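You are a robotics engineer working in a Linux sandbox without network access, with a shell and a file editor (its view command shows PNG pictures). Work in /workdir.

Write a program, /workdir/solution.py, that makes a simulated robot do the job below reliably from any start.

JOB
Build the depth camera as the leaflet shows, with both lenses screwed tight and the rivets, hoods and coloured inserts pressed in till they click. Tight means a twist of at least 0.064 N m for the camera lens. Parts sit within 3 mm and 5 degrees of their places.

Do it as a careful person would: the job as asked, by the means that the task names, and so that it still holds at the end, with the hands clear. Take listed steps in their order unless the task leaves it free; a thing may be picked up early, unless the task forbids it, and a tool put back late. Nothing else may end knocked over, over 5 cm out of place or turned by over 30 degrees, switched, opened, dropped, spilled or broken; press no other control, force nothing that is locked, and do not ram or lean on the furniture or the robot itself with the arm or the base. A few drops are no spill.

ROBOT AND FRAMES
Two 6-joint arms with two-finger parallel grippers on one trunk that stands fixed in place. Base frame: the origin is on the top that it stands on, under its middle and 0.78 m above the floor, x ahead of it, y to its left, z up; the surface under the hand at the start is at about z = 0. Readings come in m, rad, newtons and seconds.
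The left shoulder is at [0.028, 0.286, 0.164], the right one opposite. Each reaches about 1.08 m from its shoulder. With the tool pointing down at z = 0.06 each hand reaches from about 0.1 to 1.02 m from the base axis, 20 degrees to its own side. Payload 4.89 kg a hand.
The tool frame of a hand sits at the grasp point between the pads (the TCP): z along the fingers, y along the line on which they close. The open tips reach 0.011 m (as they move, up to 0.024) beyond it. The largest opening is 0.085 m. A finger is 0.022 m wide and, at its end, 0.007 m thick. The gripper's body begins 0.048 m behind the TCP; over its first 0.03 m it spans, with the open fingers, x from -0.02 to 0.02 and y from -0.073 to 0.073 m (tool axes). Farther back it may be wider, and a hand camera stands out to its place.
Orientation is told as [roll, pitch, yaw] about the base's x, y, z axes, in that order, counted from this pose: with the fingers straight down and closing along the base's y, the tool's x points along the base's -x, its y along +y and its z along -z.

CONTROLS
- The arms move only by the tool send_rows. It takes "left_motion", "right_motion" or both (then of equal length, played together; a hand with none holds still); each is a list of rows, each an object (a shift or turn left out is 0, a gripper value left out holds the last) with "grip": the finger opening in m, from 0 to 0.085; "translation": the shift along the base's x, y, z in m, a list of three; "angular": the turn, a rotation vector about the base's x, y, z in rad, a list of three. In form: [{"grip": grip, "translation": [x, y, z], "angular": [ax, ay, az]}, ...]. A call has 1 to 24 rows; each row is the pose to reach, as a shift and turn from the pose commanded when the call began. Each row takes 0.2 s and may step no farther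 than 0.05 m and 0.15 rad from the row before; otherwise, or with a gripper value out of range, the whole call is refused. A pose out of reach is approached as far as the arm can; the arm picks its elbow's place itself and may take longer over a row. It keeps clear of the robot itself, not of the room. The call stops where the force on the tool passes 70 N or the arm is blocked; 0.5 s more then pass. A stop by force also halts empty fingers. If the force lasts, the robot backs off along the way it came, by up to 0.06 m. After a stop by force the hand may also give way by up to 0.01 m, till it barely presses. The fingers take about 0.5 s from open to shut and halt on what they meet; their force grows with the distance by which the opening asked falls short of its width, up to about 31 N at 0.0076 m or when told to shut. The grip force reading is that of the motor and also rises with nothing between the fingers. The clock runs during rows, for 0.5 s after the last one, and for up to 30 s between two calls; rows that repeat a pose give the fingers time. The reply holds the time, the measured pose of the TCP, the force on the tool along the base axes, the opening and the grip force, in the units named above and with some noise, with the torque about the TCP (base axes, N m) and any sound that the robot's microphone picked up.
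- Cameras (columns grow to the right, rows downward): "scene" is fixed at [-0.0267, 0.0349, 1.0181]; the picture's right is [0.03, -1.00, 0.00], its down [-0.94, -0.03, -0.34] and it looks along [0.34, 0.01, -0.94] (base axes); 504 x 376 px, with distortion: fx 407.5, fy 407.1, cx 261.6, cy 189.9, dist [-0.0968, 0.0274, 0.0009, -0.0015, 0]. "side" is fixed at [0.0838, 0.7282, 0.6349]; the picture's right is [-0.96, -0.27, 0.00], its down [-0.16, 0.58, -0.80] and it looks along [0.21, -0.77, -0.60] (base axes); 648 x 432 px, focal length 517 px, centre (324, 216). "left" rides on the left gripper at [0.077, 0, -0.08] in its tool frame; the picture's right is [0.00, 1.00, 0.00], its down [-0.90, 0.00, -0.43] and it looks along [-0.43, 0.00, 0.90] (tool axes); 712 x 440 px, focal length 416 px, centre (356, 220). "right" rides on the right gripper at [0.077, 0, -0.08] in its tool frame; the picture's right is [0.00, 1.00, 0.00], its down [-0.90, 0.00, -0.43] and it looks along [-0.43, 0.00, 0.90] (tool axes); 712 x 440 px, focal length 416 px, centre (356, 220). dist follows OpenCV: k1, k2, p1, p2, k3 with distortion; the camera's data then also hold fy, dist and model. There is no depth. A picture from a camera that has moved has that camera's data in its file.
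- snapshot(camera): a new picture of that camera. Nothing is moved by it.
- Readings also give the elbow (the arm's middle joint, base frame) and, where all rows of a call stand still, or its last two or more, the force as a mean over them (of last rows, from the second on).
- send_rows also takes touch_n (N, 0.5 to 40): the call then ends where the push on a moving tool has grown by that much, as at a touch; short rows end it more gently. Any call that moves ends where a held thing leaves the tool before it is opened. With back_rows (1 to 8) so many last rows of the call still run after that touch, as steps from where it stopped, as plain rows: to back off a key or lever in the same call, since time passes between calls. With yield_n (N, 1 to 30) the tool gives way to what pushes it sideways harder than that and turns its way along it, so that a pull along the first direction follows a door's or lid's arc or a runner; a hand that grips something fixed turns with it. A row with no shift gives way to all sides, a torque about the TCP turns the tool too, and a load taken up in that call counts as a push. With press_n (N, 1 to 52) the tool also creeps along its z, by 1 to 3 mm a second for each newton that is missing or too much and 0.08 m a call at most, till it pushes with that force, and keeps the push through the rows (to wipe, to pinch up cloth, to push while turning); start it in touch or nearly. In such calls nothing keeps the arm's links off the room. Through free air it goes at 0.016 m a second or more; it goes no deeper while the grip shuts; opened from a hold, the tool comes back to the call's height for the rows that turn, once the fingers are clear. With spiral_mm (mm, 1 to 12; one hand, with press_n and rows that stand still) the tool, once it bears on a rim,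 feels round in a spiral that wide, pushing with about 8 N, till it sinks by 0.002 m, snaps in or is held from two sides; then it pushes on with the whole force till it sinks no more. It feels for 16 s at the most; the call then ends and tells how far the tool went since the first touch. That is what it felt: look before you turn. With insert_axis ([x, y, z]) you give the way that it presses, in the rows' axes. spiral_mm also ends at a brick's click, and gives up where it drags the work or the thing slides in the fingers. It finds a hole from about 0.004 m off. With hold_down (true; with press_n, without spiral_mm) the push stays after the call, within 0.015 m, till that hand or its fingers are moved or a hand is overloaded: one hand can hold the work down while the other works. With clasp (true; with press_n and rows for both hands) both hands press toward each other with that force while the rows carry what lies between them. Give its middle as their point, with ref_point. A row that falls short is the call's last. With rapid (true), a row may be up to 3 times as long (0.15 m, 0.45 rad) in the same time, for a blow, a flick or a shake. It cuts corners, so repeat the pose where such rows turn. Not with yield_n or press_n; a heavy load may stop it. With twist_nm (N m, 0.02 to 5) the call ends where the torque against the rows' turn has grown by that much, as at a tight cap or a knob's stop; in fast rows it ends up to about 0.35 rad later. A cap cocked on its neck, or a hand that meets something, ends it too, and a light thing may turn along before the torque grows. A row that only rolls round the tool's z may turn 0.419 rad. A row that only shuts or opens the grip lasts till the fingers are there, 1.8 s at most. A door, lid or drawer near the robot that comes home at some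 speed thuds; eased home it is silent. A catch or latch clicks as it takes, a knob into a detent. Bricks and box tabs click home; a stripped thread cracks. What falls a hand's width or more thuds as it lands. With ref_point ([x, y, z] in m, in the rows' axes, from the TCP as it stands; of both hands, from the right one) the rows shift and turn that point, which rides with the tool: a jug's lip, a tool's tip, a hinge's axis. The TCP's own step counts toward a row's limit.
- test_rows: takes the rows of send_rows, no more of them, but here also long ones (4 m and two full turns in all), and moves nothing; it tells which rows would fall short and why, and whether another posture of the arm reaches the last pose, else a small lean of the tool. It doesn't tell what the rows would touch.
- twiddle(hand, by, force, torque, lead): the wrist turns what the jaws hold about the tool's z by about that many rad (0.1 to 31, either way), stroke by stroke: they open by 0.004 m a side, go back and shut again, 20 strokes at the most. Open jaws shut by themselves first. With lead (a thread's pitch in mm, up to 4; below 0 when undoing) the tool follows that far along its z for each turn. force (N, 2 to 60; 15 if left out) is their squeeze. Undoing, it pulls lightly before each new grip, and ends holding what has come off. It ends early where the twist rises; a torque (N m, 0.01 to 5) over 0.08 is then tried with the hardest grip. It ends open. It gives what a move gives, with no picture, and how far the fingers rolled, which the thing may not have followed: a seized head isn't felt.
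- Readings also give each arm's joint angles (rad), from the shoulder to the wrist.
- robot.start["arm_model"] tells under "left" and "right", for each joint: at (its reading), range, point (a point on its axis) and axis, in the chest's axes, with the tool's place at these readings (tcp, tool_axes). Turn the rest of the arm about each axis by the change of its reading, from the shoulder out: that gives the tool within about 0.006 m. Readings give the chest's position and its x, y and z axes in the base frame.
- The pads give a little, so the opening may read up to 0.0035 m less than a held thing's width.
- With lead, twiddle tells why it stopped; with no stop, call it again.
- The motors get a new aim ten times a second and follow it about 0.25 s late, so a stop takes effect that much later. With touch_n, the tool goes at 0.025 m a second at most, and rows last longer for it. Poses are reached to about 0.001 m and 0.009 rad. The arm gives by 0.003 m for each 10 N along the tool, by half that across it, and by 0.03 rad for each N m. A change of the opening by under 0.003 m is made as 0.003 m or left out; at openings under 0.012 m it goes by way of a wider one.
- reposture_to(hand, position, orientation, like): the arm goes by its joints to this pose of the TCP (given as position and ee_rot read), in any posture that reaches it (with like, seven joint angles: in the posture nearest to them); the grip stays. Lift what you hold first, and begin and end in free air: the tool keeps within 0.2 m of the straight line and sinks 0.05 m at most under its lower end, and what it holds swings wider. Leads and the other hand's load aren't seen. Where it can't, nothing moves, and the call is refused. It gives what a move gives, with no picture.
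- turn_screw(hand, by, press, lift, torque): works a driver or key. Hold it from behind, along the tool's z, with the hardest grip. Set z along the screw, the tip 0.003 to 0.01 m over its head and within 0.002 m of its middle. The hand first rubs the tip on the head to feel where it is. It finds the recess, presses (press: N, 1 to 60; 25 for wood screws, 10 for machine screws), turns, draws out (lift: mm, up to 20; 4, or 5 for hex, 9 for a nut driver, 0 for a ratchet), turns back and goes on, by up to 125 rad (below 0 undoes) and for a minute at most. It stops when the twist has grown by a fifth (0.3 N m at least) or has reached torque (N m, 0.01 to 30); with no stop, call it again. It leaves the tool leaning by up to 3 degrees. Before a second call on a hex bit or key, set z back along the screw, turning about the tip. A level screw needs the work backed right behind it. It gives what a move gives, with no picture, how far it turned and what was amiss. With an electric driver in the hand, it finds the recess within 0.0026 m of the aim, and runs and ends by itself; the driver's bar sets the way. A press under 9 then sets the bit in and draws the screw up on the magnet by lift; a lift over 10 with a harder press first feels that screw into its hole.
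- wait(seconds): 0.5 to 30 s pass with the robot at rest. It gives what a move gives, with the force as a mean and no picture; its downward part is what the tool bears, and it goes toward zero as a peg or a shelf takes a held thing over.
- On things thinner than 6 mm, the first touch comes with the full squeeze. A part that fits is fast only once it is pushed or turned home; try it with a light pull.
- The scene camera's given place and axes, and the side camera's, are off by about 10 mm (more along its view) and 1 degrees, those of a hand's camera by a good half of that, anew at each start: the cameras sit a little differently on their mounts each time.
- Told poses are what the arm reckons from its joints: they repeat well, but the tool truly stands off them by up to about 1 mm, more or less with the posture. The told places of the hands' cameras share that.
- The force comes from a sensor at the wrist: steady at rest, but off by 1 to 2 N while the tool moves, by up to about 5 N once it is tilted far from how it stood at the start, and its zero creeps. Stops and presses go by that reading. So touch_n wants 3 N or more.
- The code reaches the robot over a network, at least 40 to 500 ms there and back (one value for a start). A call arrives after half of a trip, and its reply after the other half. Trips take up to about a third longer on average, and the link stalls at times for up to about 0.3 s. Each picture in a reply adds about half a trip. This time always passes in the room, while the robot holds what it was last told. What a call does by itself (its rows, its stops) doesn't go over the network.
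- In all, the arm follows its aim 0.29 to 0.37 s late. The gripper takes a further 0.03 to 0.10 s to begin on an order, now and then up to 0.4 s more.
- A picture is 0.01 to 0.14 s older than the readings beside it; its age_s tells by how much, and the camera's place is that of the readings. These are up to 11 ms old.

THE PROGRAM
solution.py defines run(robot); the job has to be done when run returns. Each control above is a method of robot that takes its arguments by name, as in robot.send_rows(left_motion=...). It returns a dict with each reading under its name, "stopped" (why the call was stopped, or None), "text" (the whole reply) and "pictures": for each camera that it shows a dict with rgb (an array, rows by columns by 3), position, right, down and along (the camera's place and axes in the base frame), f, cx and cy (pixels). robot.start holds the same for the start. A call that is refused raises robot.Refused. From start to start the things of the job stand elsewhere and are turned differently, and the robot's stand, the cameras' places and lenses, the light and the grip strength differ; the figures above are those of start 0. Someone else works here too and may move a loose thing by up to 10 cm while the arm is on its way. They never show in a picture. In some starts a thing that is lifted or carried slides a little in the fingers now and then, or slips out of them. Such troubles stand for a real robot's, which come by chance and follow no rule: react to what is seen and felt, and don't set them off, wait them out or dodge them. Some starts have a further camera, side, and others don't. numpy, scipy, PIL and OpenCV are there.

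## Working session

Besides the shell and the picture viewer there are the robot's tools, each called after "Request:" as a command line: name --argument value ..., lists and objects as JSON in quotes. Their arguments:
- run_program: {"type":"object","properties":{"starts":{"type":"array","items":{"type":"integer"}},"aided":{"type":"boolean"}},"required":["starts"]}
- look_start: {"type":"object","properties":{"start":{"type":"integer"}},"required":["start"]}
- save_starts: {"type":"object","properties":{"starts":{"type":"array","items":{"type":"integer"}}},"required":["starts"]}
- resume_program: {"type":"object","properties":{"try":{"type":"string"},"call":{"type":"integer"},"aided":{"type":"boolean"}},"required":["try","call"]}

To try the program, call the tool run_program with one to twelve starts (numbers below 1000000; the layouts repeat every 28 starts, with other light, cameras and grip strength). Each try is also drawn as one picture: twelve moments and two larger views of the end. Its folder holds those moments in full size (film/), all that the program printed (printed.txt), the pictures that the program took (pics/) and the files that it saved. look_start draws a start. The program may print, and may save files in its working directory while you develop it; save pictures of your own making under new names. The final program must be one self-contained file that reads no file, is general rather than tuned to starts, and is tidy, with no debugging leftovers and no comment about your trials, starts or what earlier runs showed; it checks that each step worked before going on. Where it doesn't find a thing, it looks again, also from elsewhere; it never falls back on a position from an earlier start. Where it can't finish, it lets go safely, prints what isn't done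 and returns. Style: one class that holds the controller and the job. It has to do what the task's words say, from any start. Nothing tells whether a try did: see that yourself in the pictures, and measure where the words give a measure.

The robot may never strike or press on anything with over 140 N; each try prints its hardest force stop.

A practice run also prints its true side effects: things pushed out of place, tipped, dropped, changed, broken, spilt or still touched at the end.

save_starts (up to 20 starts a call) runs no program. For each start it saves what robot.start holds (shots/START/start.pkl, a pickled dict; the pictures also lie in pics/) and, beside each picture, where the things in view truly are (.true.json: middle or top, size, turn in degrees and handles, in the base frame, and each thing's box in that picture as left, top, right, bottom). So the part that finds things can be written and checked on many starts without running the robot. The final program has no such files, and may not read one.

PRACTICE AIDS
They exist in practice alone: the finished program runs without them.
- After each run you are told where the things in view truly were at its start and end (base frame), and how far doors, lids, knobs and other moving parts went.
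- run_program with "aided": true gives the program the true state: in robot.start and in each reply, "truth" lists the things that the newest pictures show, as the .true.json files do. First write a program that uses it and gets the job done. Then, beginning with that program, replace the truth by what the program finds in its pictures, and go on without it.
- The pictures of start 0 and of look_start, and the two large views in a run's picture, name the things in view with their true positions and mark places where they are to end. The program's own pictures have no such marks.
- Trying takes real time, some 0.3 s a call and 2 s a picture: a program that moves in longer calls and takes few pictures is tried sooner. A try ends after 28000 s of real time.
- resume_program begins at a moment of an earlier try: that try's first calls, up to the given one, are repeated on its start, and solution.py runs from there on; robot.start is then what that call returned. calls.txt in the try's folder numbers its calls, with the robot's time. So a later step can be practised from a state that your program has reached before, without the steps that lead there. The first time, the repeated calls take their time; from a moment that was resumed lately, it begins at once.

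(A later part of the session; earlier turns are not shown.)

```bash
cd /workdir; cat xbase.py mk.sh build.py lg.sh; (time python treg.py 2 041_start100 041_start103) 2>&1
```

```text
import pickle,time,os,traceback
np.set_printoptions(precision=1,suppress=True,linewidth=200)
MODELS={m.name:m for m,_,_ in STEPS}
def show(at): return '%s z%s yaw%.1f'%(at[:3,3]*1e3,np.round(at[:3,2],3).tolist(),np.degrees(np.arctan2(at[1,0],at[0,0])))
class Counter:
    def __init__(s,r,n=0): s.r=r;s.n=n;s.start={**r.start,'pictures':{h:r.start.get('pictures',{}).get(h,dict(f=416.,cx=356.,cy=220.)) for h in HANDS}};s.Refused=r.Refused;s.truth=[]
    def __getattr__(s,k):
        def f(*a,**kw):
            out=getattr(s.r,k)(*a,**kw);s.n+=1;s.last=out
            if k=='snapshot': s.truth=out.get('truth',[])
            return out
        return f
class Pk(pickle.Pickler):
    def persistent_id(s,o): return o.name if isinstance(o,Record) and hasattr(o,'pieces') and hasattr(o,'name') else ('R' if o is Record else None)
class Un(pickle.Unpickler):
    def persistent_load(s,k): return Record if k=='R' else MODELS[k]
LOG=[];DEVTRIES=6
def log(*a):
    with open('log.txt','a') as f: print(*a,file=f)
_fit=fit
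def fit(*a,**k):
    f=_fit(*a,**k);LOG.append(f);del LOG[:-8];return f
class Dev(CameraBuilder):
    def persist(s,action,tries):
        return super().persist(action,min(tries,DEVTRIES))
    shots=[];tag='';t0=0
    def L(s,*a): log('%d %.0f'%(s.robot.n,s.reading['t']),*a)
    def look(s,hand):
        v=super().look(hand);s.shots.append(dict(hand=hand,png=cv2.imencode('.png',v.rgb,[cv2.IMWRITE_PNG_COMPRESSION,1])[1],camera=v.camera,blockers=v.blockers,tool=s.tool(hand),n=s.robot.n,tag=s.tag,cast=v.cast,truth=s.robot.truth,held={h:(p.model.name,p.in_hand,s.opening(h)) for h,p in s.held.items() if p}));return v
    def save(s): pickle.dump(s.shots,open('views.pkl','wb'))
    def checkpoint(s,tag):
        d={k:v for k,v in vars(s).items() if k not in('robot','reading','shots') and not callable(v)}
        with open('state_%s.pkl'%tag,'wb') as f: Pk(f).dump((s.robot.n,d))
        s.L('== checkpoint',tag)
    def restore(s,path):
        s.robot.n,d=Un(open('/workdir/runs/'+path,'rb')).load();vars(s).update(d)
        for q in s.seats: vars(q).setdefault('hand','left')
        for p in s.parts: vars(p).setdefault('searches',0);vars(p).setdefault('misfits',0)
    def err(s,model,at):
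        c=apply(at,model.middle);T=[t for t in s.robot.truth if t['name']==model.name]
        if not T: return ''
        t=min(T,key=lambda t:np.linalg.norm(c-t['centre']));return 'err%s tilt %.0f/%d'%((c-t['centre'])*1e3,np.degrees(np.arccos(np.clip(at[2,2],-1,1))),t['tilt'])
    def command(s,hand,rows,**o):
        try: st=super().command(hand,rows,**o)
        except Setback as e: s.L('     DROP' if 'fingers' in str(e) else e,hand[0],s.tool(hand)[:3,3]*1e3,'rows',len(rows),str(s.reading['stopped'])[:22],'since grip %.1f'%(s.reading['t']-s.t0),s.reading.get('heard'));raise
        h=s.reading.get('heard')
        if st or h or 'press_n' in o: s.L('     cmd',hand[0],o,s.tool(hand)[:3,3]*1e3,'F',s.force(hand),'Mz',s.reading[hand+'_moment'][2],re.sub(r'stopped in row|.(left|right) hand.:|the commanded pose.*|the force on the tool changed by as much as was asked','',st or '')[:110],h or '')
        return st
    def in_reach(s,h,poses):
        r=super().in_reach(h,poses)
        if not r: s.L('     vetoed',h[0],len(poses),poses[-1][:3,3]*1e3,re.sub(r'.*fall short: ','',s.robot.last['text'])[:110])
        return r
    def prepare(s):
        s.tag='prep';super().prepare();s.L('prepared, lost',[p.model.name for p in s.parts if p.lost])
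    def fill(s,seat):
        k=s.seats.index(seat)
        if seat.done: return
        if not os.path.exists('state_%d.pkl'%k): s.checkpoint(k)
        try: super().fill(seat)
        except Setback as e: s.L('!! SETBACK',k,e);raise
    def inspect(s,hand,part,tool):
        s.tag='inspect';a=part.at
        try: super().inspect(hand,part,tool)
        finally: s.L('  inspect',hand[0],part.model.name,'flat' if part.flat else 'TILTED','share %.2f'%LOG[-1].share,'moved',(apply(part.at,part.model.middle)-apply(a,part.model.middle))*1e3,s.err(part.model,part.at))
    def take(s,g):
        s.tag='take';s.L('  take',g.purpose,g.hand[0],'cost %.1f lean %.2f open %.0f/%.0f'%(g.cost,np.arccos(-g.tool[2,2]),g.width*1e3,g.opening*1e3));super().take(g)
    def close_on(s,hand,part,width):
        try: super().close_on(hand,part,width)
        finally:
            s.t0=s.reading['t']
            if abs(s.opening(hand)-width)>0.0012: s.L('   closed %.1f for %.1f'%(s.opening(hand)*1e3,width*1e3))
    def check_hold(s,hand,views):
        p=s.held[hand];a=p.in_hand;m=p.model.middle;super().check_hold(hand,views)
        s.L('   hold',(apply(p.in_hand,m)-apply(a,m))*1e3,'dip %.1f'%(turn_between(a,p.in_hand)[1]*57.3),'after',s.err(p.model,s.tool(hand)@p.in_hand))
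    def sight_assembly(s,host,views):
        a=host.at
        try: super().sight_assembly(host,views)
        finally: s.L('   host',host.model.name[-5:],len(views),'shares',[round(float(f.share),2) for f in LOG[-3 if host.model is BACK else -2:]],'moved',(host.at[:3,3]-a[:3,3])*1e3,s.err(host.model,host.at))
    def put_in(s,hand,seat):
        s.tag='put';p=s.held[hand];rel=s.release
        def r(h,play): s.L('   release at',(inverse(s.place_of(seat))@s.tool(h)@p.in_hand)[:3,3]*1e3,'F',s.force(h));rel(h,play)
        s.release=r
        try: super().put_in(hand,seat)
        finally: del s.release
    def twist(s,h,n=1):
        t=super().twist(h,n)
        if n>1: s.L('   untwisted Mz u%.3f'%t)
        return t
    def confirm(s,seat,*a):
        s.tag='confirm';p=seat.part
        try: super().confirm(seat,*a)
        finally:
            if seat.model in LONG_PARTS:
                f=max(LOG[-2:],key=lambda f:f.merit);s.L('   confirm share %.2f/%.2f'%(f.share,min(g.share for g in LOG[-2:])),show(f.at),s.err(seat.model,f.at))
            else:
                f=max(LOG[-3:],key=lambda f:f.merit);s.L('   confirm share %.2f'%f.share,(inverse(s.place_of(seat))@f.at)[:3,3]*1e3,s.err(seat.model,s.place_of(seat)))
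    def hand_over(s,g): s.tag='over';s.L('  hand over');super().hand_over(g)
    def drag(s,p): s.L('  drag',p.model.name,show(p.at));super().drag(p);s.L('  dragged',show(p.at))
    def set_down(s,h,*a):
        p=s.held[h];super().set_down(h,*a);s.L('  set down',p.model.name,show(p.at))
    def look_for(s,p):
        s.save()
        s.tag='search';s.L('  look for',p.model.name);super().look_for(p);s.L('  found',show(p.at),s.err(p.model,p.at),'lost',[q.model.name for q in s.parts if q.lost])
    def calibrate(s,hand,board):
        r=super().calibrate(hand,board);m=inverse(CAMERA_MOUNT)@s.mount[hand];s.L('  mount',hand[0],m[:3,3]*1e3,turn_between(pose(),m)*57.3,'share %.2f'%LOG[-1].share,s.err(BOARD,r[1]));return r
    def screw_home(s,seat):
        super().screw_home(seat);s.L('  screwed')
def run(robot):
    b=Dev(Counter(robot))
    try:
        if RESUME:
            b.restore(RESUME);b.withdraw=lambda h:None;b.prepare=lambda:None
        if 'hook' in globals(): hook(b)
        b.build()
    except Exception: print(traceback.format_exc()[-900:])
    finally: b.save();print('cpu %.0f MB %d'%(time.process_time(),__import__('resource').getrusage(0).ru_maxrss/1024))
#!/bin/bash
# mk.sh [state file under runs/] [hook file]
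echo "RESUME='$1'" > xr.py; python build.py xbase.py xr.py $2
import glob,sys
src=''.join(open(f).read() for f in sorted(glob.glob('/workdir/src/[a-y]_*.py')))
if len(sys.argv)>1: src+='\n\n'+''.join(open('/workdir/'+f).read()+'\n' for f in sys.argv[1:])
else: src+=open('/workdir/src/z_run.py').read()
open('/workdir/solution.py','w').write(src);compile(src,'s','exec');print(len(src.splitlines()),'lines')
#!/bin/bash
# lg.sh run [from step] [to step]
sed -n "/checkpoint ${2:-0}\$/,/checkpoint ${3:-99}\$/p" runs/$1/log.txt | sed -e "s/{'touch_n': \([0-9]*\)}/t\1/; s/'insert_axis': \[0, 0, -1\]//; s/ tilt 0\/0//; s/  */ /g; s/'//g" | cut -c1-150
041_start100 cpu 40 []
041_start103 cpu 39 []

real	0m42.685s
user	1m20.948s
sys	0m2.153s
```

```bash
cd /workdir; ./mk.sh; cat src/a_geometry.py src/b_arm.py
```

```text
2053 lines
"""Builds the depth camera of the leaflet with two arms and their hand cameras.

Poses are 4 x 4 matrices in the base frame. Every part has its origin in the middle of its
underside and its z axis upward, as it sits in the finished camera.
"""
import itertools
import re

import cv2
import numpy as np
from scipy.spatial.transform import Rotation

MM = 0.001
UP = np.array([0.0, 0.0, 1.0])
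HANDS = ("left", "right")


class Record:
    """A plain bundle of named values."""

    def __init__(self, **fields):
        vars(self).update(fields)


# ---------------------------------------------------------------- poses and solids

def pose(shift=(0, 0, 0), turn=(0, 0, 0)):
    """The pose with this origin, turned by this rotation vector."""
    out = np.eye(4)
    out[:3, :3] = cv2.Rodrigues(np.array(turn, float))[0]
    out[:3, 3] = shift
    return out


def frame(origin, x, z):
    """The pose with this origin and z axis whose x axis lies nearest to x."""
    z = unit(z)
    x = unit(x - np.dot(x, z) * z)
    out = np.eye(4)
    out[:3] = np.column_stack([x, np.cross(z, x), z, origin])
    return out


def unit(v):
    return v / (np.linalg.norm(v, axis=-1, keepdims=True) + 1e-12)


def inverse(at):
    return np.linalg.inv(at)


def apply(at, points):
    return np.asarray(points) @ at[:3, :3].T + at[:3, 3]


def shifted(at, shift):
    return pose(shift) @ at


def turned(at, pivot, turn):
    return pose(pivot, turn) @ shifted(at, -pivot)


def turn_between(a, b):
    return Rotation.from_matrix(b[:3, :3] @ a[:3, :3].T).as_rotvec()


def angle_between(a, b):
    return np.arccos(np.clip(np.dot(unit(a), unit(b)), -1, 1))


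def blend(a, b, share):
    """The pose this share of the straight way from a to b."""
    out = pose(turn=share * turn_between(a, b)) @ a
    out[:3, 3] = a[:3, 3] + share * (b[:3, 3] - a[:3, 3])
    return out


def heading(angle):
    return np.array([np.cos(angle), np.sin(angle), 0.0])


def box(length, width, bottom, top, x=0.0, y=0.0):
    """A block, in millimetres; without height it is an outline drawn on a face."""
    return np.array([x, y, (bottom + top) / 2, length / 2, width / 2, (top - bottom) / 2, 0]) * MM


def disc(diameter, bottom, top, x=0.0, y=0.0):
    """An upright cylinder, in millimetres; without height it is a circle drawn on a face."""
    return box(diameter, diameter, bottom, top, x, y) + [0, 0, 0, 0, 0, 0, 1]


def solids(pieces, at):
    """The pieces that have a height, placed at a pose: rows of centre, half size, roundness, axes."""
    pieces = np.array([piece for piece in pieces if piece[5] > 0])
    axes = np.tile(at[:3, :3].ravel(), (len(pieces), 1))
    return np.hstack([apply(at, pieces[:, :3]), pieces[:, 3:], axes])


def joined(groups):
    return np.vstack([np.zeros((0, 16)), *groups])


def in_solid_axes(bodies, vectors, origin=1.0):
    """Points (or, with origin 0, directions) in the axes of each solid: shape (point, solid, 3)."""
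    axes = bodies[:, 7:].reshape(-1, 3, 3)
    turned = (vectors @ axes.transpose(1, 0, 2).reshape(3, -1)).reshape(len(vectors), -1, 3)
    return turned - origin * np.einsum("mi,mij->mj", bodies[:, :3], axes)


def distances(bodies, points):
    """Signed distance of each point from each solid."""
    local = np.abs(in_solid_axes(bodies, points))
    is_round = bodies[:, 6] > 0
    a = np.where(is_round, np.hypot(local[..., 0], local[..., 1]), local[..., 0]) - bodies[:, 3]
    b = np.where(is_round, -1.0, local[..., 1] - bodies[:, 4])
    c = local[..., 2] - bodies[:, 5]
    outside = np.sqrt(np.maximum(a, 0) ** 2 + np.maximum(b, 0) ** 2 + np.maximum(c, 0) ** 2)
    return outside + np.minimum(np.maximum(np.maximum(a, b), c), 0)


def hidden(bodies, points, eye):
    """Tells for each point whether a solid stands between it and the eye."""
    if not len(bodies) or not len(points):
        return np.zeros(len(points), bool)
    start = in_solid_axes(bodies, points)
    ray = in_solid_axes(bodies, eye - points, 0.0) + 1e-12
    half = np.maximum(bodies[:, 3:6] - 0.12 * MM, 0.05 * MM)
    middle, spread = -start / ray, np.abs(half / ray)
    enter, leave = (middle - spread).max(2), (middle + spread).min(2)
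    flat = (ray[..., :2] ** 2).sum(2)
    nearest = -(start[..., :2] * ray[..., :2]).sum(2) / flat
    chord = nearest ** 2 - ((start[..., :2] ** 2).sum(2) - half[:, 0] ** 2) / flat
    chord = np.where(bodies[:, 6] > 0, np.sqrt(np.maximum(chord, 0)), np.inf)
    enter, leave = np.maximum(enter, nearest - chord), np.minimum(leave, nearest + chord)
    return ((enter < leave) & (leave > 0) & (leave < 0.97)).any(1)


def shape(pieces, spacing=1.5, **facts):
    """A part's model: its pieces, points along their edges, and what else is known of it."""
    points, tangents, owners = [], [], []

    def add(owner, along, tangent):
        points.append(along)
        tangents.append(np.broadcast_to(tangent, along.shape))
        owners.append(np.full(len(along), owner))

    for owner, piece in enumerate(pieces):
        centre, half = piece[:3], piece[3:6]
        if piece[6]:
            count = max(10, int(2 * np.pi * half[0] / (spacing * MM)))
            rim = np.array([heading(a) for a in np.arange(count) * 2 * np.pi / count])
            for level in {-half[2], half[2]}:
                add(owner, centre + rim * half[0] + level * UP, np.cross(UP, rim))
            continue
        for axis, direction in enumerate(np.eye(3)):
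            count = int(2 * half[axis] / (spacing * MM) - 0.5)
            steps = (np.arange(count) - (count - 1) / 2) * spacing * MM
            for corner in {tuple(half * signs * (1 - direction)) for signs in itertools.product((-1, 1), repeat=3)}:
                add(owner, centre + corner + steps[:, None] * direction, direction)
    table = np.array(pieces)
    low, high = (table[:, :3] - table[:, 3:6]).min(0), (table[:, :3] + table[:, 3:6]).max(0)
    return Record(pieces=pieces, points=np.vstack(points), tangents=np.vstack(tangents),
                  owners=np.concatenate(owners), spacing=spacing * MM, height=high[2], size=high - low,
                  middle=(low + high) / 2, radius=np.linalg.norm(high - low) / 2, **facts)


# ---------------------------------------------------------------- the arms

SHOULDER = np.array([0.06, -0.42, 0.164])       # of the right arm; the left one is its mirror image
UPPER_ARM, FOREARM, WRIST_SIDE, WRIST_OUT, WRIST_TO_TCP = 0.425, 0.392, 0.134, 0.1, 0.242
JOINT_LOW = np.array([-2.9, -1.6, 0.2, -1.05, 0.3, -2.98])
JOINT_HIGH = np.array([2.9, 1.9, 2.74, 4.65, 2.84, 2.98])
PARKED = np.array([0.8, -0.4, 1.0, 0.6, np.pi / 2, 0.1])
MIRROR = {"right": np.array([1.0, 1, 1]), "left": np.array([1.0, -1, 1])}
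CAMERA_MOUNT = frame((0.077, 0, -0.08), np.array([0.0, 1, 0]), np.array([-0.43, 0, 0.9028]))
POINTING_DOWN = pose(turn=(0, np.pi, 0))
PAD_HALF_WIDTH = 0.011
GIVE = np.array([0.15, 0.15, 0.3]) * MM         # for each newton on a tool that points down
TRUNK = joined([solids([disc(104, 0, 45), box(190, 64, 45, 118, -18)], pose()),
                solids([disc(44, 0, 900)], pose((0.022, 0, 0.1), (0, -0.2, 0)))])


def tool_down(place, yaw=0.0, lean=0.0):
    """The tool at a place, pointing down; lean turns it about the line on which the fingers close."""
    return pose(place, yaw * UP) @ pose(turn=(0, lean, 0)) @ POINTING_DOWN


def tip_reach(opening):
    """How far the fingertips reach beyond the TCP."""
    return np.sqrt(0.0572 ** 2 - (opening / 2 - 0.0055) ** 2) - 0.0327


def joints_for(hand, tools):
    """Joint angles for tool poses, with the elbow up; NaN where there are none within the limits."""
    tools = np.reshape(tools, (-1, 4, 4))
    x, z, place = (tools[:, :3, k] * MIRROR[hand] for k in (0, 2, 3))
    wrist = place - WRIST_TO_TCP * z - SHOULDER
    with np.errstate(invalid="ignore"):
        swing = np.arctan2(wrist[:, 1], wrist[:, 0]) - np.arcsin(WRIST_SIDE / np.hypot(wrist[:, 0], wrist[:, 1]))
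        ahead = np.column_stack([np.cos(swing), np.sin(swing), 0 * swing])
        side = np.cross(UP, ahead)
        out = unit(np.cross(z, side))
        wrist = wrist - WRIST_OUT * out
        far, high = (wrist * ahead).sum(1), wrist[:, 2]
        elbow = np.arccos((far ** 2 + high ** 2 - UPPER_ARM ** 2 - FOREARM ** 2) / (2 * UPPER_ARM * FOREARM))
        lift = np.arctan2(far, high) - np.arctan2(FOREARM * np.sin(elbow), UPPER_ARM + FOREARM * np.cos(elbow))
        joints = np.column_stack([swing, lift, elbow, lift + elbow + np.arctan2(out[:, 2], (out * ahead).sum(1)),
                                  np.arccos((z * side).sum(1)),
                                  np.arctan2((x * np.cross(out, z)).sum(1), -(x * out).sum(1))])
        joints[~((joints > JOINT_LOW) & (joints < JOINT_HIGH)).all(1)] = np.nan
    return joints


def arm_links(hand, joints):
    """The tool poses at these joint angles, and the links as (start, end, radius, number of balls)."""
    swing, lift, elbow, nod, sway, roll = np.reshape(joints, (-1, 6)).T[..., None]
    ahead = np.hstack([np.cos(swing), np.sin(swing), 0 * swing])
    side = np.cross(UP, ahead)
    out = np.cos(lift + elbow - nod) * ahead - np.sin(lift + elbow - nod) * UP
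    z = np.sin(sway) * np.cross(side, out) + np.cos(sway) * side
    x = np.sin(roll) * np.cross(out, z) - np.cos(roll) * out
    shoulder = SHOULDER + 0 * side
    bend = shoulder + UPPER_ARM * (np.sin(lift) * ahead + np.cos(lift) * UP)
    wrist = bend + FOREARM * (np.sin(lift + elbow) * ahead + np.cos(lift + elbow) * UP)
    palm = wrist + WRIST_SIDE * side + WRIST_OUT * out
    links = [(shoulder - 0.15 * UP, shoulder + 0.02 * UP, 0.066, 5),
             (shoulder + 0.05 * side, shoulder + 0.158 * side, 0.06, 4),
             (shoulder + 0.138 * side, bend + 0.138 * side, 0.052, 12),
             (bend + 0.027 * side, bend + 0.147 * side, 0.056, 4),
             (bend + 0.007 * side, wrist + 0.007 * side, 0.04, 13),
             (wrist - 0.013 * side, wrist + 0.127 * side, 0.042, 5),
             (wrist + WRIST_SIDE * side, palm, 0.042, 4),
             (palm - 0.02 * z, palm + 0.11 * z, 0.042, 5)]
    flip = MIRROR[hand]
    tools = np.tile(np.eye(4), (len(z), 1, 1))
    tools[:, :3] = np.stack([x * flip, np.cross(z * flip, x * flip), z * flip, (palm + WRIST_TO_TCP * z) * flip], 2)
    return tools, [(start * flip, end * flip, radius, count) for start, end, radius, count in links]


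def gripper_balls(opening):
    """Balls (x, y, z, radius) in the tool's axes that fill out the gripper and its camera."""
    tip, half = tip_reach(opening) / MM, opening / 2 / MM
    finger = [(x, half + y, tip, 0) for x in (-11, -4, 4, 11) for y in (0, 7)]
    finger += [(x, half + 6, tip - back, 6) for x in (-5.5, 5.5) for back in (9, 20, 32)]
    finger += [(0, half + 14, tip - 53, 17), (0, 49 + half / 4, -63, 18), (0, 45 + half / 4, -82, 18), (0, 22, -74, 27)]
    body = [(0, 0, -112, 40), (80, 0, -98, 25), (52, 0, -116, 12), (-42, 0, -102, 27)]
    return np.array(finger + [(x, -y, z, r) for x, y, z, r in finger] + body) * MM


def gripper_solids(tool, opening):
    tip, half = tip_reach(opening) / MM, opening / 2 / MM
    pieces = [box(40, 84, -103, -48), disc(76, -260, -103), box(34, 36, -115, -82, 80), box(20, 40, -121, -83, -47)]
    for side in (-1, 1):
        pieces += [box(22, 7, tip - 38, tip, 0, side * (half + 3.5)), box(16, 6, tip - 40, tip - 6, 0, side * (half + 10)),
                   box(34, 30, -60, tip - 40, 0, side * (half + 17)), box(32, 36, -92, -40, 0, side * (49 + half / 4))]
    return solids(pieces, tool)


def arm_solids(hand, joints, opening):
    tools, links = arm_links(hand, joints)
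    rods = [solids([disc(2 * radius / MM, -20, np.linalg.norm(end - start) / MM + 20)], frame(start[0], np.ones(3), (end - start)[0]))
            for start, end, radius, _ in links[:-1]]
    return joined([*rods, gripper_solids(tools[0], opening)])


def arm_balls(hand, joints, gripper):
    """The centres, radii and link numbers of balls that fill out the arm and its gripper."""
    tools, links = arm_links(hand, joints)
    centres = [start[:, None] + np.linspace(0, 1, count)[:, None] * (end - start)[:, None]
               for start, end, _, count in links]
    centres.append(gripper[:, :3] @ tools[:, :3, :3].transpose(0, 2, 1) + tools[:, None, :3, 3])
    counts = [link[3] for link in links]
    radii = np.concatenate([np.repeat([link[2] for link in links], counts), gripper[:, 3]])
    return np.concatenate(centres, 1), radii, np.repeat(np.arange(9), counts + [len(gripper)])


def ball_gaps(centres, radii, other_centres, other_radii):
    """The narrowest gap between two sets of balls, for each posture."""
    squares = ((centres ** 2).sum(-1)[..., None] + (other_centres ** 2).sum(-1)[..., None, :]
               - 2 * centres @ np.swapaxes(other_centres, -1, -2))
    return (np.sqrt(np.maximum(squares, 0)) - radii[:, None] - other_radii).min((-1, -2))


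def straight(start, end, step=0.04, turn_step=0.12):
    """Poses on the straight way from start to end."""
    count = int(max(np.linalg.norm(end[:3, 3] - start[:3, 3]) / step,
                    np.linalg.norm(turn_between(start, end)) / turn_step)) + 1
    return [blend(start, end, (k + 1) / count) for k in range(count)]


def sweep(hand, start, end, step=0.04, turn_step=0.12):
    """Tool poses on the way from one posture to another along which all joints turn evenly."""
    shares = np.linspace(0, 1, 41)
    tools = arm_links(hand, start + shares[:, None] * (end - start))[0]
    turns = (Rotation.from_matrix(tools[1:, :3, :3]) * Rotation.from_matrix(tools[:-1, :3, :3]).inv()).magnitude()
    effort = np.maximum(np.linalg.norm(np.diff(tools[:, :3, 3], axis=0), axis=1) / step, turns / turn_step)
    effort = np.concatenate([[0], np.cumsum(np.maximum(effort, np.abs(end - start).max() / 40 / 0.16) + 1e-9)])
    shares = np.interp(np.linspace(0, effort[-1], int(effort[-1]) + 2)[1:], effort, shares)
    return list(arm_links(hand, start + shares[:, None] * (end - start))[0])


def aiming(tool, point, distance):
    """The tool shifted so that its camera looks at a point from this distance."""
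    camera = tool @ CAMERA_MOUNT
    return shifted(tool, point - distance * camera[:3, 2] - camera[:3, 3])
```

Request:
run_program --starts '[101,102,106,109,110,111,112,113]' --aided true

```text
start 101: the program ran to its end; ended at 1709 s after 1145 calls; force stops 0; side effects: none; picture: runs/044_start101/film.png
truly, at the start (base frame, m): camera back middle [0.219, -0.053, 0.026], turned -62.0 degrees; circuit board middle [0.432, 0.102, 0.018], turned -90.0 degrees; image sensor middle [0.269, 0.247, 0.015], turned -77.0 degrees; image sensor middle [0.336, 0.195, 0.015], turned 161.0 degrees; dot projector middle [0.415, 0.335, 0.009], turned -6.0 degrees; heat sink middle [0.202, 0.269, 0.011], turned -172.0 degrees; camera cover middle [0.444, -0.164, 0.023], turned 90.0 degrees; push rivet middle [0.309, -0.342, 0.014], turned -64.0 degrees; camera lens middle [0.371, -0.128, 0.021], turned -163.0 degrees; lens hood middle [0.34, 0.245, 0.023], turned -159.0 degrees; push rivet middle [0.349, -0.077, 0.014], turned -42.0 degrees; camera lens middle [0.361, -0.248, 0.021], turned -114.0 degrees; lens hood middle [0.213, -0.214, 0.023], turned 21.0 degrees; projector window middle [0.382, 0.11, 0.014], turned 19.0 degrees; status lens middle [0.306, -0.217, 0.012], turned 110.0 degrees; letter r middle [0.641, -0.304, 0.072], turned -101.0 degrees
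truly, at the end (base frame, m): camera back middle [0.263, -0.052, 0.027], turned 89.0 degrees; circuit board middle [0.264, -0.052, 0.031], turned 89.0 degrees; image sensor middle [0.263, -0.104, 0.039], turned -1.0 degrees; image sensor middle [0.265, 0.0, 0.039], turned 179.0 degrees; dot projector middle [0.263, -0.068, 0.039], turned 93.0 degrees; heat sink middle [0.264, -0.036, 0.039], turned -91.0 degrees; camera cover middle [0.263, -0.051, 0.041], turned 89.0 degrees; push rivet middle [0.265, 0.034, 0.053], turned -174.0 degrees; camera lens middle [0.262, -0.103, 0.065], turned -73.0 degrees; lens hood middle [0.262, -0.103, 0.07], turned -71.0 degrees; push rivet middle [0.262, -0.138, 0.053], turned -5.0 degrees; camera lens middle [0.264, 0.001, 0.065], turned -16.0 degrees; lens hood middle [0.264, 0.001, 0.07], turned 110.0 degrees; projector window middle [0.263, -0.067, 0.057], turned 108.0 degrees; status lens middle [0.263, -0.035, 0.057], turned 21.0 degrees
Setback: the dot projector is not in the fingers
Setback: the heat sink is not in the fingers
The depth camera is built.
cpu 145 MB 487

start 102: the program ran to its end; ended at 1791 s after 1128 calls; force stops 0; side effects: none; picture: runs/044_start102/film.png
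truly, at the start (base frame, m): camera back middle [0.216, -0.11, 0.026], turned 172.0 degrees; circuit board middle [0.426, 0.102, 0.018], turned -91.0 degrees; image sensor middle [0.369, 0.215, 0.015], turned 115.0 degrees; image sensor middle [0.309, 0.287, 0.015], turned 28.0 degrees; dot projector middle [0.217, 0.047, 0.015], turned -91.0 degrees; heat sink middle [0.343, 0.143, 0.015], turned -126.0 degrees; camera cover middle [0.424, -0.143, 0.023], turned -91.0 degrees; push rivet middle [0.391, 0.082, 0.019], turned -8.0 degrees; camera lens middle [0.18, -0.199, 0.014], turned -89.0 degrees; lens hood middle [0.434, 0.264, 0.023], turned 153.0 degrees; push rivet middle [0.446, -0.36, 0.013], turned -96.0 degrees; camera lens middle [0.287, -0.372, 0.014], turned 0.0 degrees; lens hood middle [0.341, -0.272, 0.023], turned -62.0 degrees; projector window middle [0.227, 0.165, 0.014], turned 48.0 degrees; status lens middle [0.458, -0.31, 0.012], turned -81.0 degrees; letter r middle [0.641, -0.304, 0.072], turned -101.0 degrees
truly, at the end (base frame, m): camera back middle [0.317, -0.044, 0.027], turned -91.0 degrees; circuit board middle [0.316, -0.044, 0.031], turned -91.0 degrees; image sensor middle [0.316, -0.096, 0.039], turned 179.0 degrees; image sensor middle [0.317, 0.008, 0.039], turned 179.0 degrees; dot projector middle [0.316, -0.028, 0.039], turned -2.0 degrees; heat sink middle [0.316, -0.06, 0.039], turned -91.0 degrees; camera cover middle [0.317, -0.045, 0.041], turned -91.0 degrees; push rivet middle [0.318, 0.042, 0.053], turned -157.0 degrees; camera lens middle [0.317, -0.097, 0.065], turned -5.0 degrees; lens hood middle [0.318, 0.007, 0.07], turned -117.0 degrees; push rivet middle [0.316, -0.13, 0.053], turned -101.0 degrees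; camera lens middle [0.318, 0.007, 0.065], turned 38.0 degrees; lens hood middle [0.317, -0.097, 0.07], turned -153.0 degrees; projector window middle [0.317, -0.029, 0.057], turned 137.0 degrees; status lens middle [0.317, -0.061, 0.057], turned -8.0 degrees
Setback: the image sensor is not where it was
Setback: the left hand does not make out the camera lens
The depth camera is built.
cpu 133 MB 502

start 106: the program ran to its end; ended at 1674 s after 1162 calls; force stops 0; side effects: none; picture: runs/044_start106/film.png
truly, at the start (base frame, m): camera back middle [0.232, 0.082, 0.027], turned -90.0 degrees; circuit board middle [0.382, 0.202, 0.018], turned -90.0 degrees; image sensor middle [0.286, 0.387, 0.015], turned -53.0 degrees; image sensor middle [0.369, 0.334, 0.015], turned -166.0 degrees; dot projector middle [0.139, 0.146, 0.009], turned -92.0 degrees; heat sink middle [0.22, 0.352, 0.015], turned -148.0 degrees; camera cover middle [0.417, -0.055, 0.023], turned 83.0 degrees; push rivet middle [0.288, 0.129, 0.019], turned 80.0 degrees; camera lens middle [0.358, -0.225, 0.021], turned -60.0 degrees; lens hood middle [0.165, 0.368, 0.023], turned 164.0 degrees; push rivet middle [0.364, -0.007, 0.019], turned -10.0 degrees; camera lens middle [0.32, -0.08, 0.021], turned -3.0 degrees; lens hood middle [0.153, -0.125, 0.021], turned -47.0 degrees; projector window middle [0.302, 0.156, 0.014], turned -44.0 degrees; status lens middle [0.41, -0.231, 0.012], turned 140.0 degrees; letter m middle [0.511, 0.012, 0.03], turned -98.0 degrees
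truly, at the end (base frame, m): camera back middle [0.212, 0.037, 0.027], turned 90.0 degrees; circuit board middle [0.212, 0.037, 0.031], turned 90.0 degrees; image sensor middle [0.212, -0.015, 0.039], turned -180.0 degrees; image sensor middle [0.212, 0.089, 0.039], turned -90.0 degrees; dot projector middle [0.212, 0.021, 0.039], turned 102.0 degrees; heat sink middle [0.212, 0.053, 0.039], turned 90.0 degrees; camera cover middle [0.212, 0.037, 0.041], turned 90.0 degrees; push rivet middle [0.212, -0.049, 0.053], turned -79.0 degrees; camera lens middle [0.212, 0.089, 0.065], turned 36.0 degrees; lens hood middle [0.212, -0.015, 0.07], turned 103.0 degrees; push rivet middle [0.212, 0.123, 0.053], turned -126.0 degrees; camera lens middle [0.212, -0.015, 0.065], turned 90.0 degrees; lens hood middle [0.212, 0.089, 0.07], turned -136.0 degrees; projector window middle [0.212, 0.021, 0.057], turned 163.0 degrees; status lens middle [0.212, 0.053, 0.057], turned 170.0 degrees
Setback: the camera back is not in the fingers
Setback: the projector window is not in the fingers
Setback: the fingers do not get to the lens hood
Setback: the fingers do not get to the lens hood
The depth camera is built.
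cpu 126 MB 486

start 109: the program ran to its end; ended at 1231 s after 875 calls; force stops 0; side effects: none; picture: runs/044_start109/film.png
truly, at the start (base frame, m): camera back middle [0.222, 0.113, 0.026], turned 167.0 degrees; circuit board middle [0.382, 0.152, 0.018], turned -90.0 degrees; image sensor middle [0.229, 0.034, 0.015], turned 109.0 degrees; image sensor middle [0.356, 0.291, 0.015], turned 78.0 degrees; dot projector middle [0.164, 0.224, 0.015], turned -46.0 degrees; heat sink middle [0.288, 0.01, 0.015], turned 147.0 degrees; camera cover middle [0.382, -0.093, 0.023], turned -90.0 degrees; push rivet middle [0.236, -0.094, 0.014], turned -99.0 degrees; camera lens middle [0.232, -0.327, 0.014], turned -180.0 degrees; lens hood middle [0.187, 0.318, 0.023], turned -36.0 degrees; push rivet middle [0.176, -0.123, 0.014], turned 105.0 degrees; camera lens middle [0.169, -0.017, 0.021], turned 32.0 degrees; lens hood middle [0.287, -0.286, 0.023], turned 115.0 degrees; projector window middle [0.318, 0.332, 0.014], turned 33.0 degrees; status lens middle [0.271, -0.053, 0.012], turned -1.0 degrees; letter r middle [0.591, -0.254, 0.072], turned -101.0 degrees
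truly, at the end (base frame, m): camera back middle [0.273, 0.187, 0.027], turned -90.0 degrees; circuit board middle [0.273, 0.187, 0.031], turned -91.0 degrees; image sensor middle [0.273, 0.135, 0.039], turned 179.0 degrees; image sensor middle [0.274, 0.239, 0.039], turned 179.0 degrees; dot projector middle [0.273, 0.203, 0.039], turned -122.0 degrees; heat sink middle [0.273, 0.171, 0.039], turned -91.0 degrees; camera cover middle [0.273, 0.187, 0.041], turned -90.0 degrees; push rivet middle [0.274, 0.273, 0.053], turned 22.0 degrees; camera lens middle [0.232, -0.327, 0.014], turned -180.0 degrees; lens hood middle [0.188, 0.318, 0.023], turned -36.0 degrees; push rivet middle [0.273, 0.101, 0.053], turned 62.0 degrees; camera lens middle [0.273, 0.239, 0.065], turned -74.0 degrees; lens hood middle [0.287, -0.286, 0.023], turned 115.0 degrees; projector window middle [0.273, 0.203, 0.057], turned 122.0 degrees; status lens middle [0.273, 0.171, 0.057], turned 116.0 degrees
Setback: the status lens is not in the fingers
Setback: the camera lens cannot be reached where it lies
Setback: the camera lens cannot be reached where it lies
Setback: the camera lens cannot be reached where it lies
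Setback: the camera lens cannot be reached where it lies
Setback: the camera lens cannot be reached where it lies
Setback: the camera lens cannot be reached where it lies
Not done: camera lens, lens hood, lens hood
cpu 142 MB 508

start 110: the program ran to its end; ended at 1523 s after 1104 calls; force stops 0; side effects: none; picture: runs/044_start110/film.png
truly, at the start (base frame, m): camera back middle [0.212, -0.071, 0.025], turned -28.0 degrees; circuit board middle [0.432, 0.102, 0.018], turned -90.0 degrees; image sensor middle [0.272, 0.306, 0.015], turned -93.0 degrees; image sensor middle [0.265, 0.268, 0.015], turned 93.0 degrees; dot projector middle [0.355, 0.164, 0.015], turned 154.0 degrees; heat sink middle [0.381, 0.052, 0.015], turned 74.0 degrees; camera cover middle [0.432, -0.143, 0.023], turned -90.0 degrees; push rivet middle [0.374, -0.015, 0.019], turned -37.0 degrees; camera lens middle [0.306, -0.334, 0.021], turned -25.0 degrees; lens hood middle [0.214, 0.059, 0.023], turned 84.0 degrees; push rivet middle [0.338, -0.304, 0.019], turned 147.0 degrees; camera lens middle [0.332, -0.221, 0.021], turned 94.0 degrees; lens hood middle [0.449, -0.361, 0.021], turned -176.0 degrees; projector window middle [0.38, 0.289, 0.014], turned 111.0 degrees; status lens middle [0.216, -0.187, 0.012], turned 84.0 degrees; camera leaflet middle [0.575, 0.175, 0.133], turned -90.0 degrees
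truly, at the end (base frame, m): camera back middle [0.304, -0.064, 0.027], turned 90.0 degrees; circuit board middle [0.303, -0.064, 0.031], turned 90.0 degrees; image sensor middle [0.303, -0.116, 0.039], turned -90.0 degrees; image sensor middle [0.303, -0.012, 0.039], turned 0.0 degrees; dot projector middle [0.303, -0.08, 0.039], turned -116.0 degrees; heat sink middle [0.303, -0.049, 0.039], turned 90.0 degrees; camera cover middle [0.304, -0.064, 0.041], turned 90.0 degrees; push rivet middle [0.304, -0.15, 0.053], turned 38.0 degrees; camera lens middle [0.304, -0.012, 0.065], turned -110.0 degrees; lens hood middle [0.304, -0.116, 0.07], turned 173.0 degrees; push rivet middle [0.304, 0.022, 0.053], turned -132.0 degrees; camera lens middle [0.304, -0.116, 0.065], turned 15.0 degrees; lens hood middle [0.304, -0.012, 0.07], turned 92.0 degrees; projector window middle [0.304, -0.08, 0.057], turned 65.0 degrees; status lens middle [0.304, -0.048, 0.057], turned -174.0 degrees
Setback: the circuit board is not in the fingers
Setback: the push rivet is not where it was
Setback: the projector window is not where it was
The depth camera is built.
cpu 124 MB 502

start 111: the program ran to its end; ended at 1683 s after 1115 calls; force stops 0; side effects: none; picture: runs/044_start111/film.png
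truly, at the start (base frame, m): camera back middle [0.253, -0.056, 0.026], turned -177.0 degrees; circuit board middle [0.432, 0.052, 0.018], turned -90.0 degrees; image sensor middle [0.377, 0.103, 0.015], turned 119.0 degrees; image sensor middle [0.252, 0.223, 0.015], turned -75.0 degrees; dot projector middle [0.429, 0.202, 0.015], turned -163.0 degrees; heat sink middle [0.413, 0.267, 0.013], turned -120.0 degrees; camera cover middle [0.432, -0.193, 0.023], turned -90.0 degrees; push rivet middle [0.318, -0.324, 0.019], turned 32.0 degrees; camera lens middle [0.455, -0.355, 0.021], turned 117.0 degrees; lens hood middle [0.26, 0.095, 0.023], turned 125.0 degrees; push rivet middle [0.363, -0.214, 0.019], turned 144.0 degrees; camera lens middle [0.342, -0.173, 0.021], turned 81.0 degrees; lens hood middle [0.205, -0.403, 0.02], turned -43.0 degrees; projector window middle [0.197, 0.002, 0.009], turned -92.0 degrees; status lens middle [0.241, -0.222, 0.012], turned -68.0 degrees; camera leaflet middle [0.575, 0.125, 0.133], turned -90.0 degrees
truly, at the end (base frame, m): camera back middle [0.272, -0.053, 0.027], turned -90.0 degrees; circuit board middle [0.273, -0.053, 0.031], turned -90.0 degrees; image sensor middle [0.273, -0.105, 0.039], turned 180.0 degrees; image sensor middle [0.273, -0.001, 0.039], turned 179.0 degrees; dot projector middle [0.272, -0.037, 0.039], turned -74.0 degrees; heat sink middle [0.273, -0.069, 0.039], turned -90.0 degrees; camera cover middle [0.273, -0.052, 0.041], turned -90.0 degrees; push rivet middle [0.272, 0.033, 0.053], turned -31.0 degrees; camera lens middle [0.273, -0.104, 0.065], turned 34.0 degrees; lens hood middle [0.273, 0.0, 0.07], turned 35.0 degrees; push rivet middle [0.272, -0.139, 0.053], turned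 -115.0 degrees; camera lens middle [0.273, 0.0, 0.065], turned -2.0 degrees; lens hood middle [0.273, -0.104, 0.07], turned -178.0 degrees; projector window middle [0.273, -0.036, 0.057], turned 113.0 degrees; status lens middle [0.273, -0.068, 0.057], turned -26.0 degrees
Setback: the push rivet is not in the fingers
The depth camera is built.
cpu 141 MB 480

start 112: the program ran to its end; ended at 1634 s after 1174 calls; force stops 0; side effects: none; picture: runs/044_start112/film.png
truly, at the start (base frame, m): camera back middle [0.244, 0.001, 0.026], turned -20.0 degrees; circuit board middle [0.432, 0.102, 0.018], turned -90.0 degrees; image sensor middle [0.438, 0.32, 0.013], turned 7.0 degrees; image sensor middle [0.344, 0.134, 0.015], turned -56.0 degrees; dot projector middle [0.192, 0.173, 0.009], turned -90.0 degrees; heat sink middle [0.232, 0.227, 0.015], turned 136.0 degrees; camera cover middle [0.476, -0.187, 0.023], turned 88.0 degrees; push rivet middle [0.423, -0.229, 0.019], turned -28.0 degrees; camera lens middle [0.287, -0.183, 0.021], turned -105.0 degrees; lens hood middle [0.22, 0.316, 0.021], turned -153.0 degrees; push rivet middle [0.373, -0.236, 0.019], turned -25.0 degrees; camera lens middle [0.464, -0.345, 0.021], turned 53.0 degrees; lens hood middle [0.216, -0.31, 0.023], turned -29.0 degrees; projector window middle [0.326, 0.233, 0.014], turned 38.0 degrees; status lens middle [0.199, -0.183, 0.006], turned 121.0 degrees; camera leaflet middle [0.576, 0.171, 0.133], turned -90.0 degrees
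truly, at the end (base frame, m): camera back middle [0.302, -0.019, 0.027], turned 91.0 degrees; circuit board middle [0.303, -0.018, 0.031], turned 91.0 degrees; image sensor middle [0.301, 0.034, 0.039], turned -89.0 degrees; image sensor middle [0.303, -0.07, 0.039], turned -179.0 degrees; dot projector middle [0.303, -0.034, 0.039], turned -127.0 degrees; heat sink middle [0.303, -0.002, 0.039], turned 91.0 degrees; camera cover middle [0.302, -0.019, 0.041], turned 91.0 degrees; push rivet middle [0.303, -0.105, 0.053], turned 31.0 degrees; camera lens middle [0.302, -0.071, 0.065], turned 174.0 degrees; lens hood middle [0.301, 0.033, 0.07], turned 163.0 degrees; push rivet middle [0.301, 0.067, 0.053], turned 46.0 degrees; camera lens middle [0.301, 0.033, 0.065], turned -32.0 degrees; lens hood middle [0.302, -0.071, 0.07], turned 17.0 degrees; projector window middle [0.302, -0.035, 0.057], turned -37.0 degrees; status lens middle [0.301, -0.003, 0.057], turned -155.0 degrees
Setback: the image sensor is not in the fingers
Setback: the dot projector is not in the fingers
The depth camera is built.
cpu 132 MB 479

start 113: the program ran to its end; ended at 2151 s after 1265 calls; force stops 0; side effects: none; picture: runs/044_start113/film.png
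truly, at the start (base frame, m): camera back middle [0.154, 0.029, 0.026], turned -112.0 degrees; circuit board middle [0.382, 0.002, 0.018], turned -90.0 degrees; image sensor middle [0.392, 0.129, 0.015], turned 160.0 degrees; image sensor middle [0.297, 0.008, 0.015], turned -114.0 degrees; dot projector middle [0.163, -0.1, 0.015], turned 82.0 degrees; heat sink middle [0.3, -0.085, 0.015], turned 61.0 degrees; camera cover middle [0.384, -0.21, 0.023], turned 91.0 degrees; push rivet middle [0.187, -0.259, 0.019], turned -17.0 degrees; camera lens middle [0.171, -0.323, 0.021], turned -63.0 degrees; lens hood middle [0.291, 0.194, 0.023], turned 88.0 degrees; push rivet middle [0.121, -0.173, 0.008], turned 31.0 degrees; camera lens middle [0.398, -0.353, 0.021], turned 75.0 degrees; lens hood middle [0.423, -0.449, 0.02], turned -96.0 degrees; projector window middle [0.179, 0.207, 0.014], turned 142.0 degrees; status lens middle [0.345, -0.414, 0.012], turned 24.0 degrees; capital letter s middle [0.642, -0.418, 0.072], turned -105.0 degrees
truly, at the end (base frame, m): camera back middle [0.204, 0.047, 0.027], turned -94.0 degrees; circuit board middle [0.203, 0.046, 0.031], turned -94.0 degrees; image sensor middle [0.2, -0.005, 0.039], turned -94.0 degrees; image sensor middle [0.207, 0.098, 0.039], turned -4.0 degrees; dot projector middle [0.204, 0.062, 0.039], turned 168.0 degrees; heat sink middle [0.202, 0.03, 0.039], turned -93.0 degrees; camera cover middle [0.204, 0.046, 0.041], turned -94.0 degrees; push rivet middle [0.198, -0.039, 0.053], turned -153.0 degrees; camera lens middle [0.207, 0.098, 0.065], turned 113.0 degrees; lens hood middle [0.207, 0.098, 0.07], turned 174.0 degrees; push rivet middle [0.209, 0.133, 0.053], turned 115.0 degrees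; camera lens middle [0.2, -0.006, 0.065], turned 168.0 degrees; lens hood middle [0.2, -0.006, 0.07], turned -12.0 degrees; projector window middle [0.205, 0.062, 0.057], turned -132.0 degrees; status lens middle [0.203, 0.03, 0.057], turned -9.0 degrees
Setback: the camera cover does not sit in its place
Setback: the camera cover does not sit in its place
Setback: the camera cover does not go in
Setback: the left hand does not make out the push rivet
The depth camera is built.
cpu 126 MB 476
```

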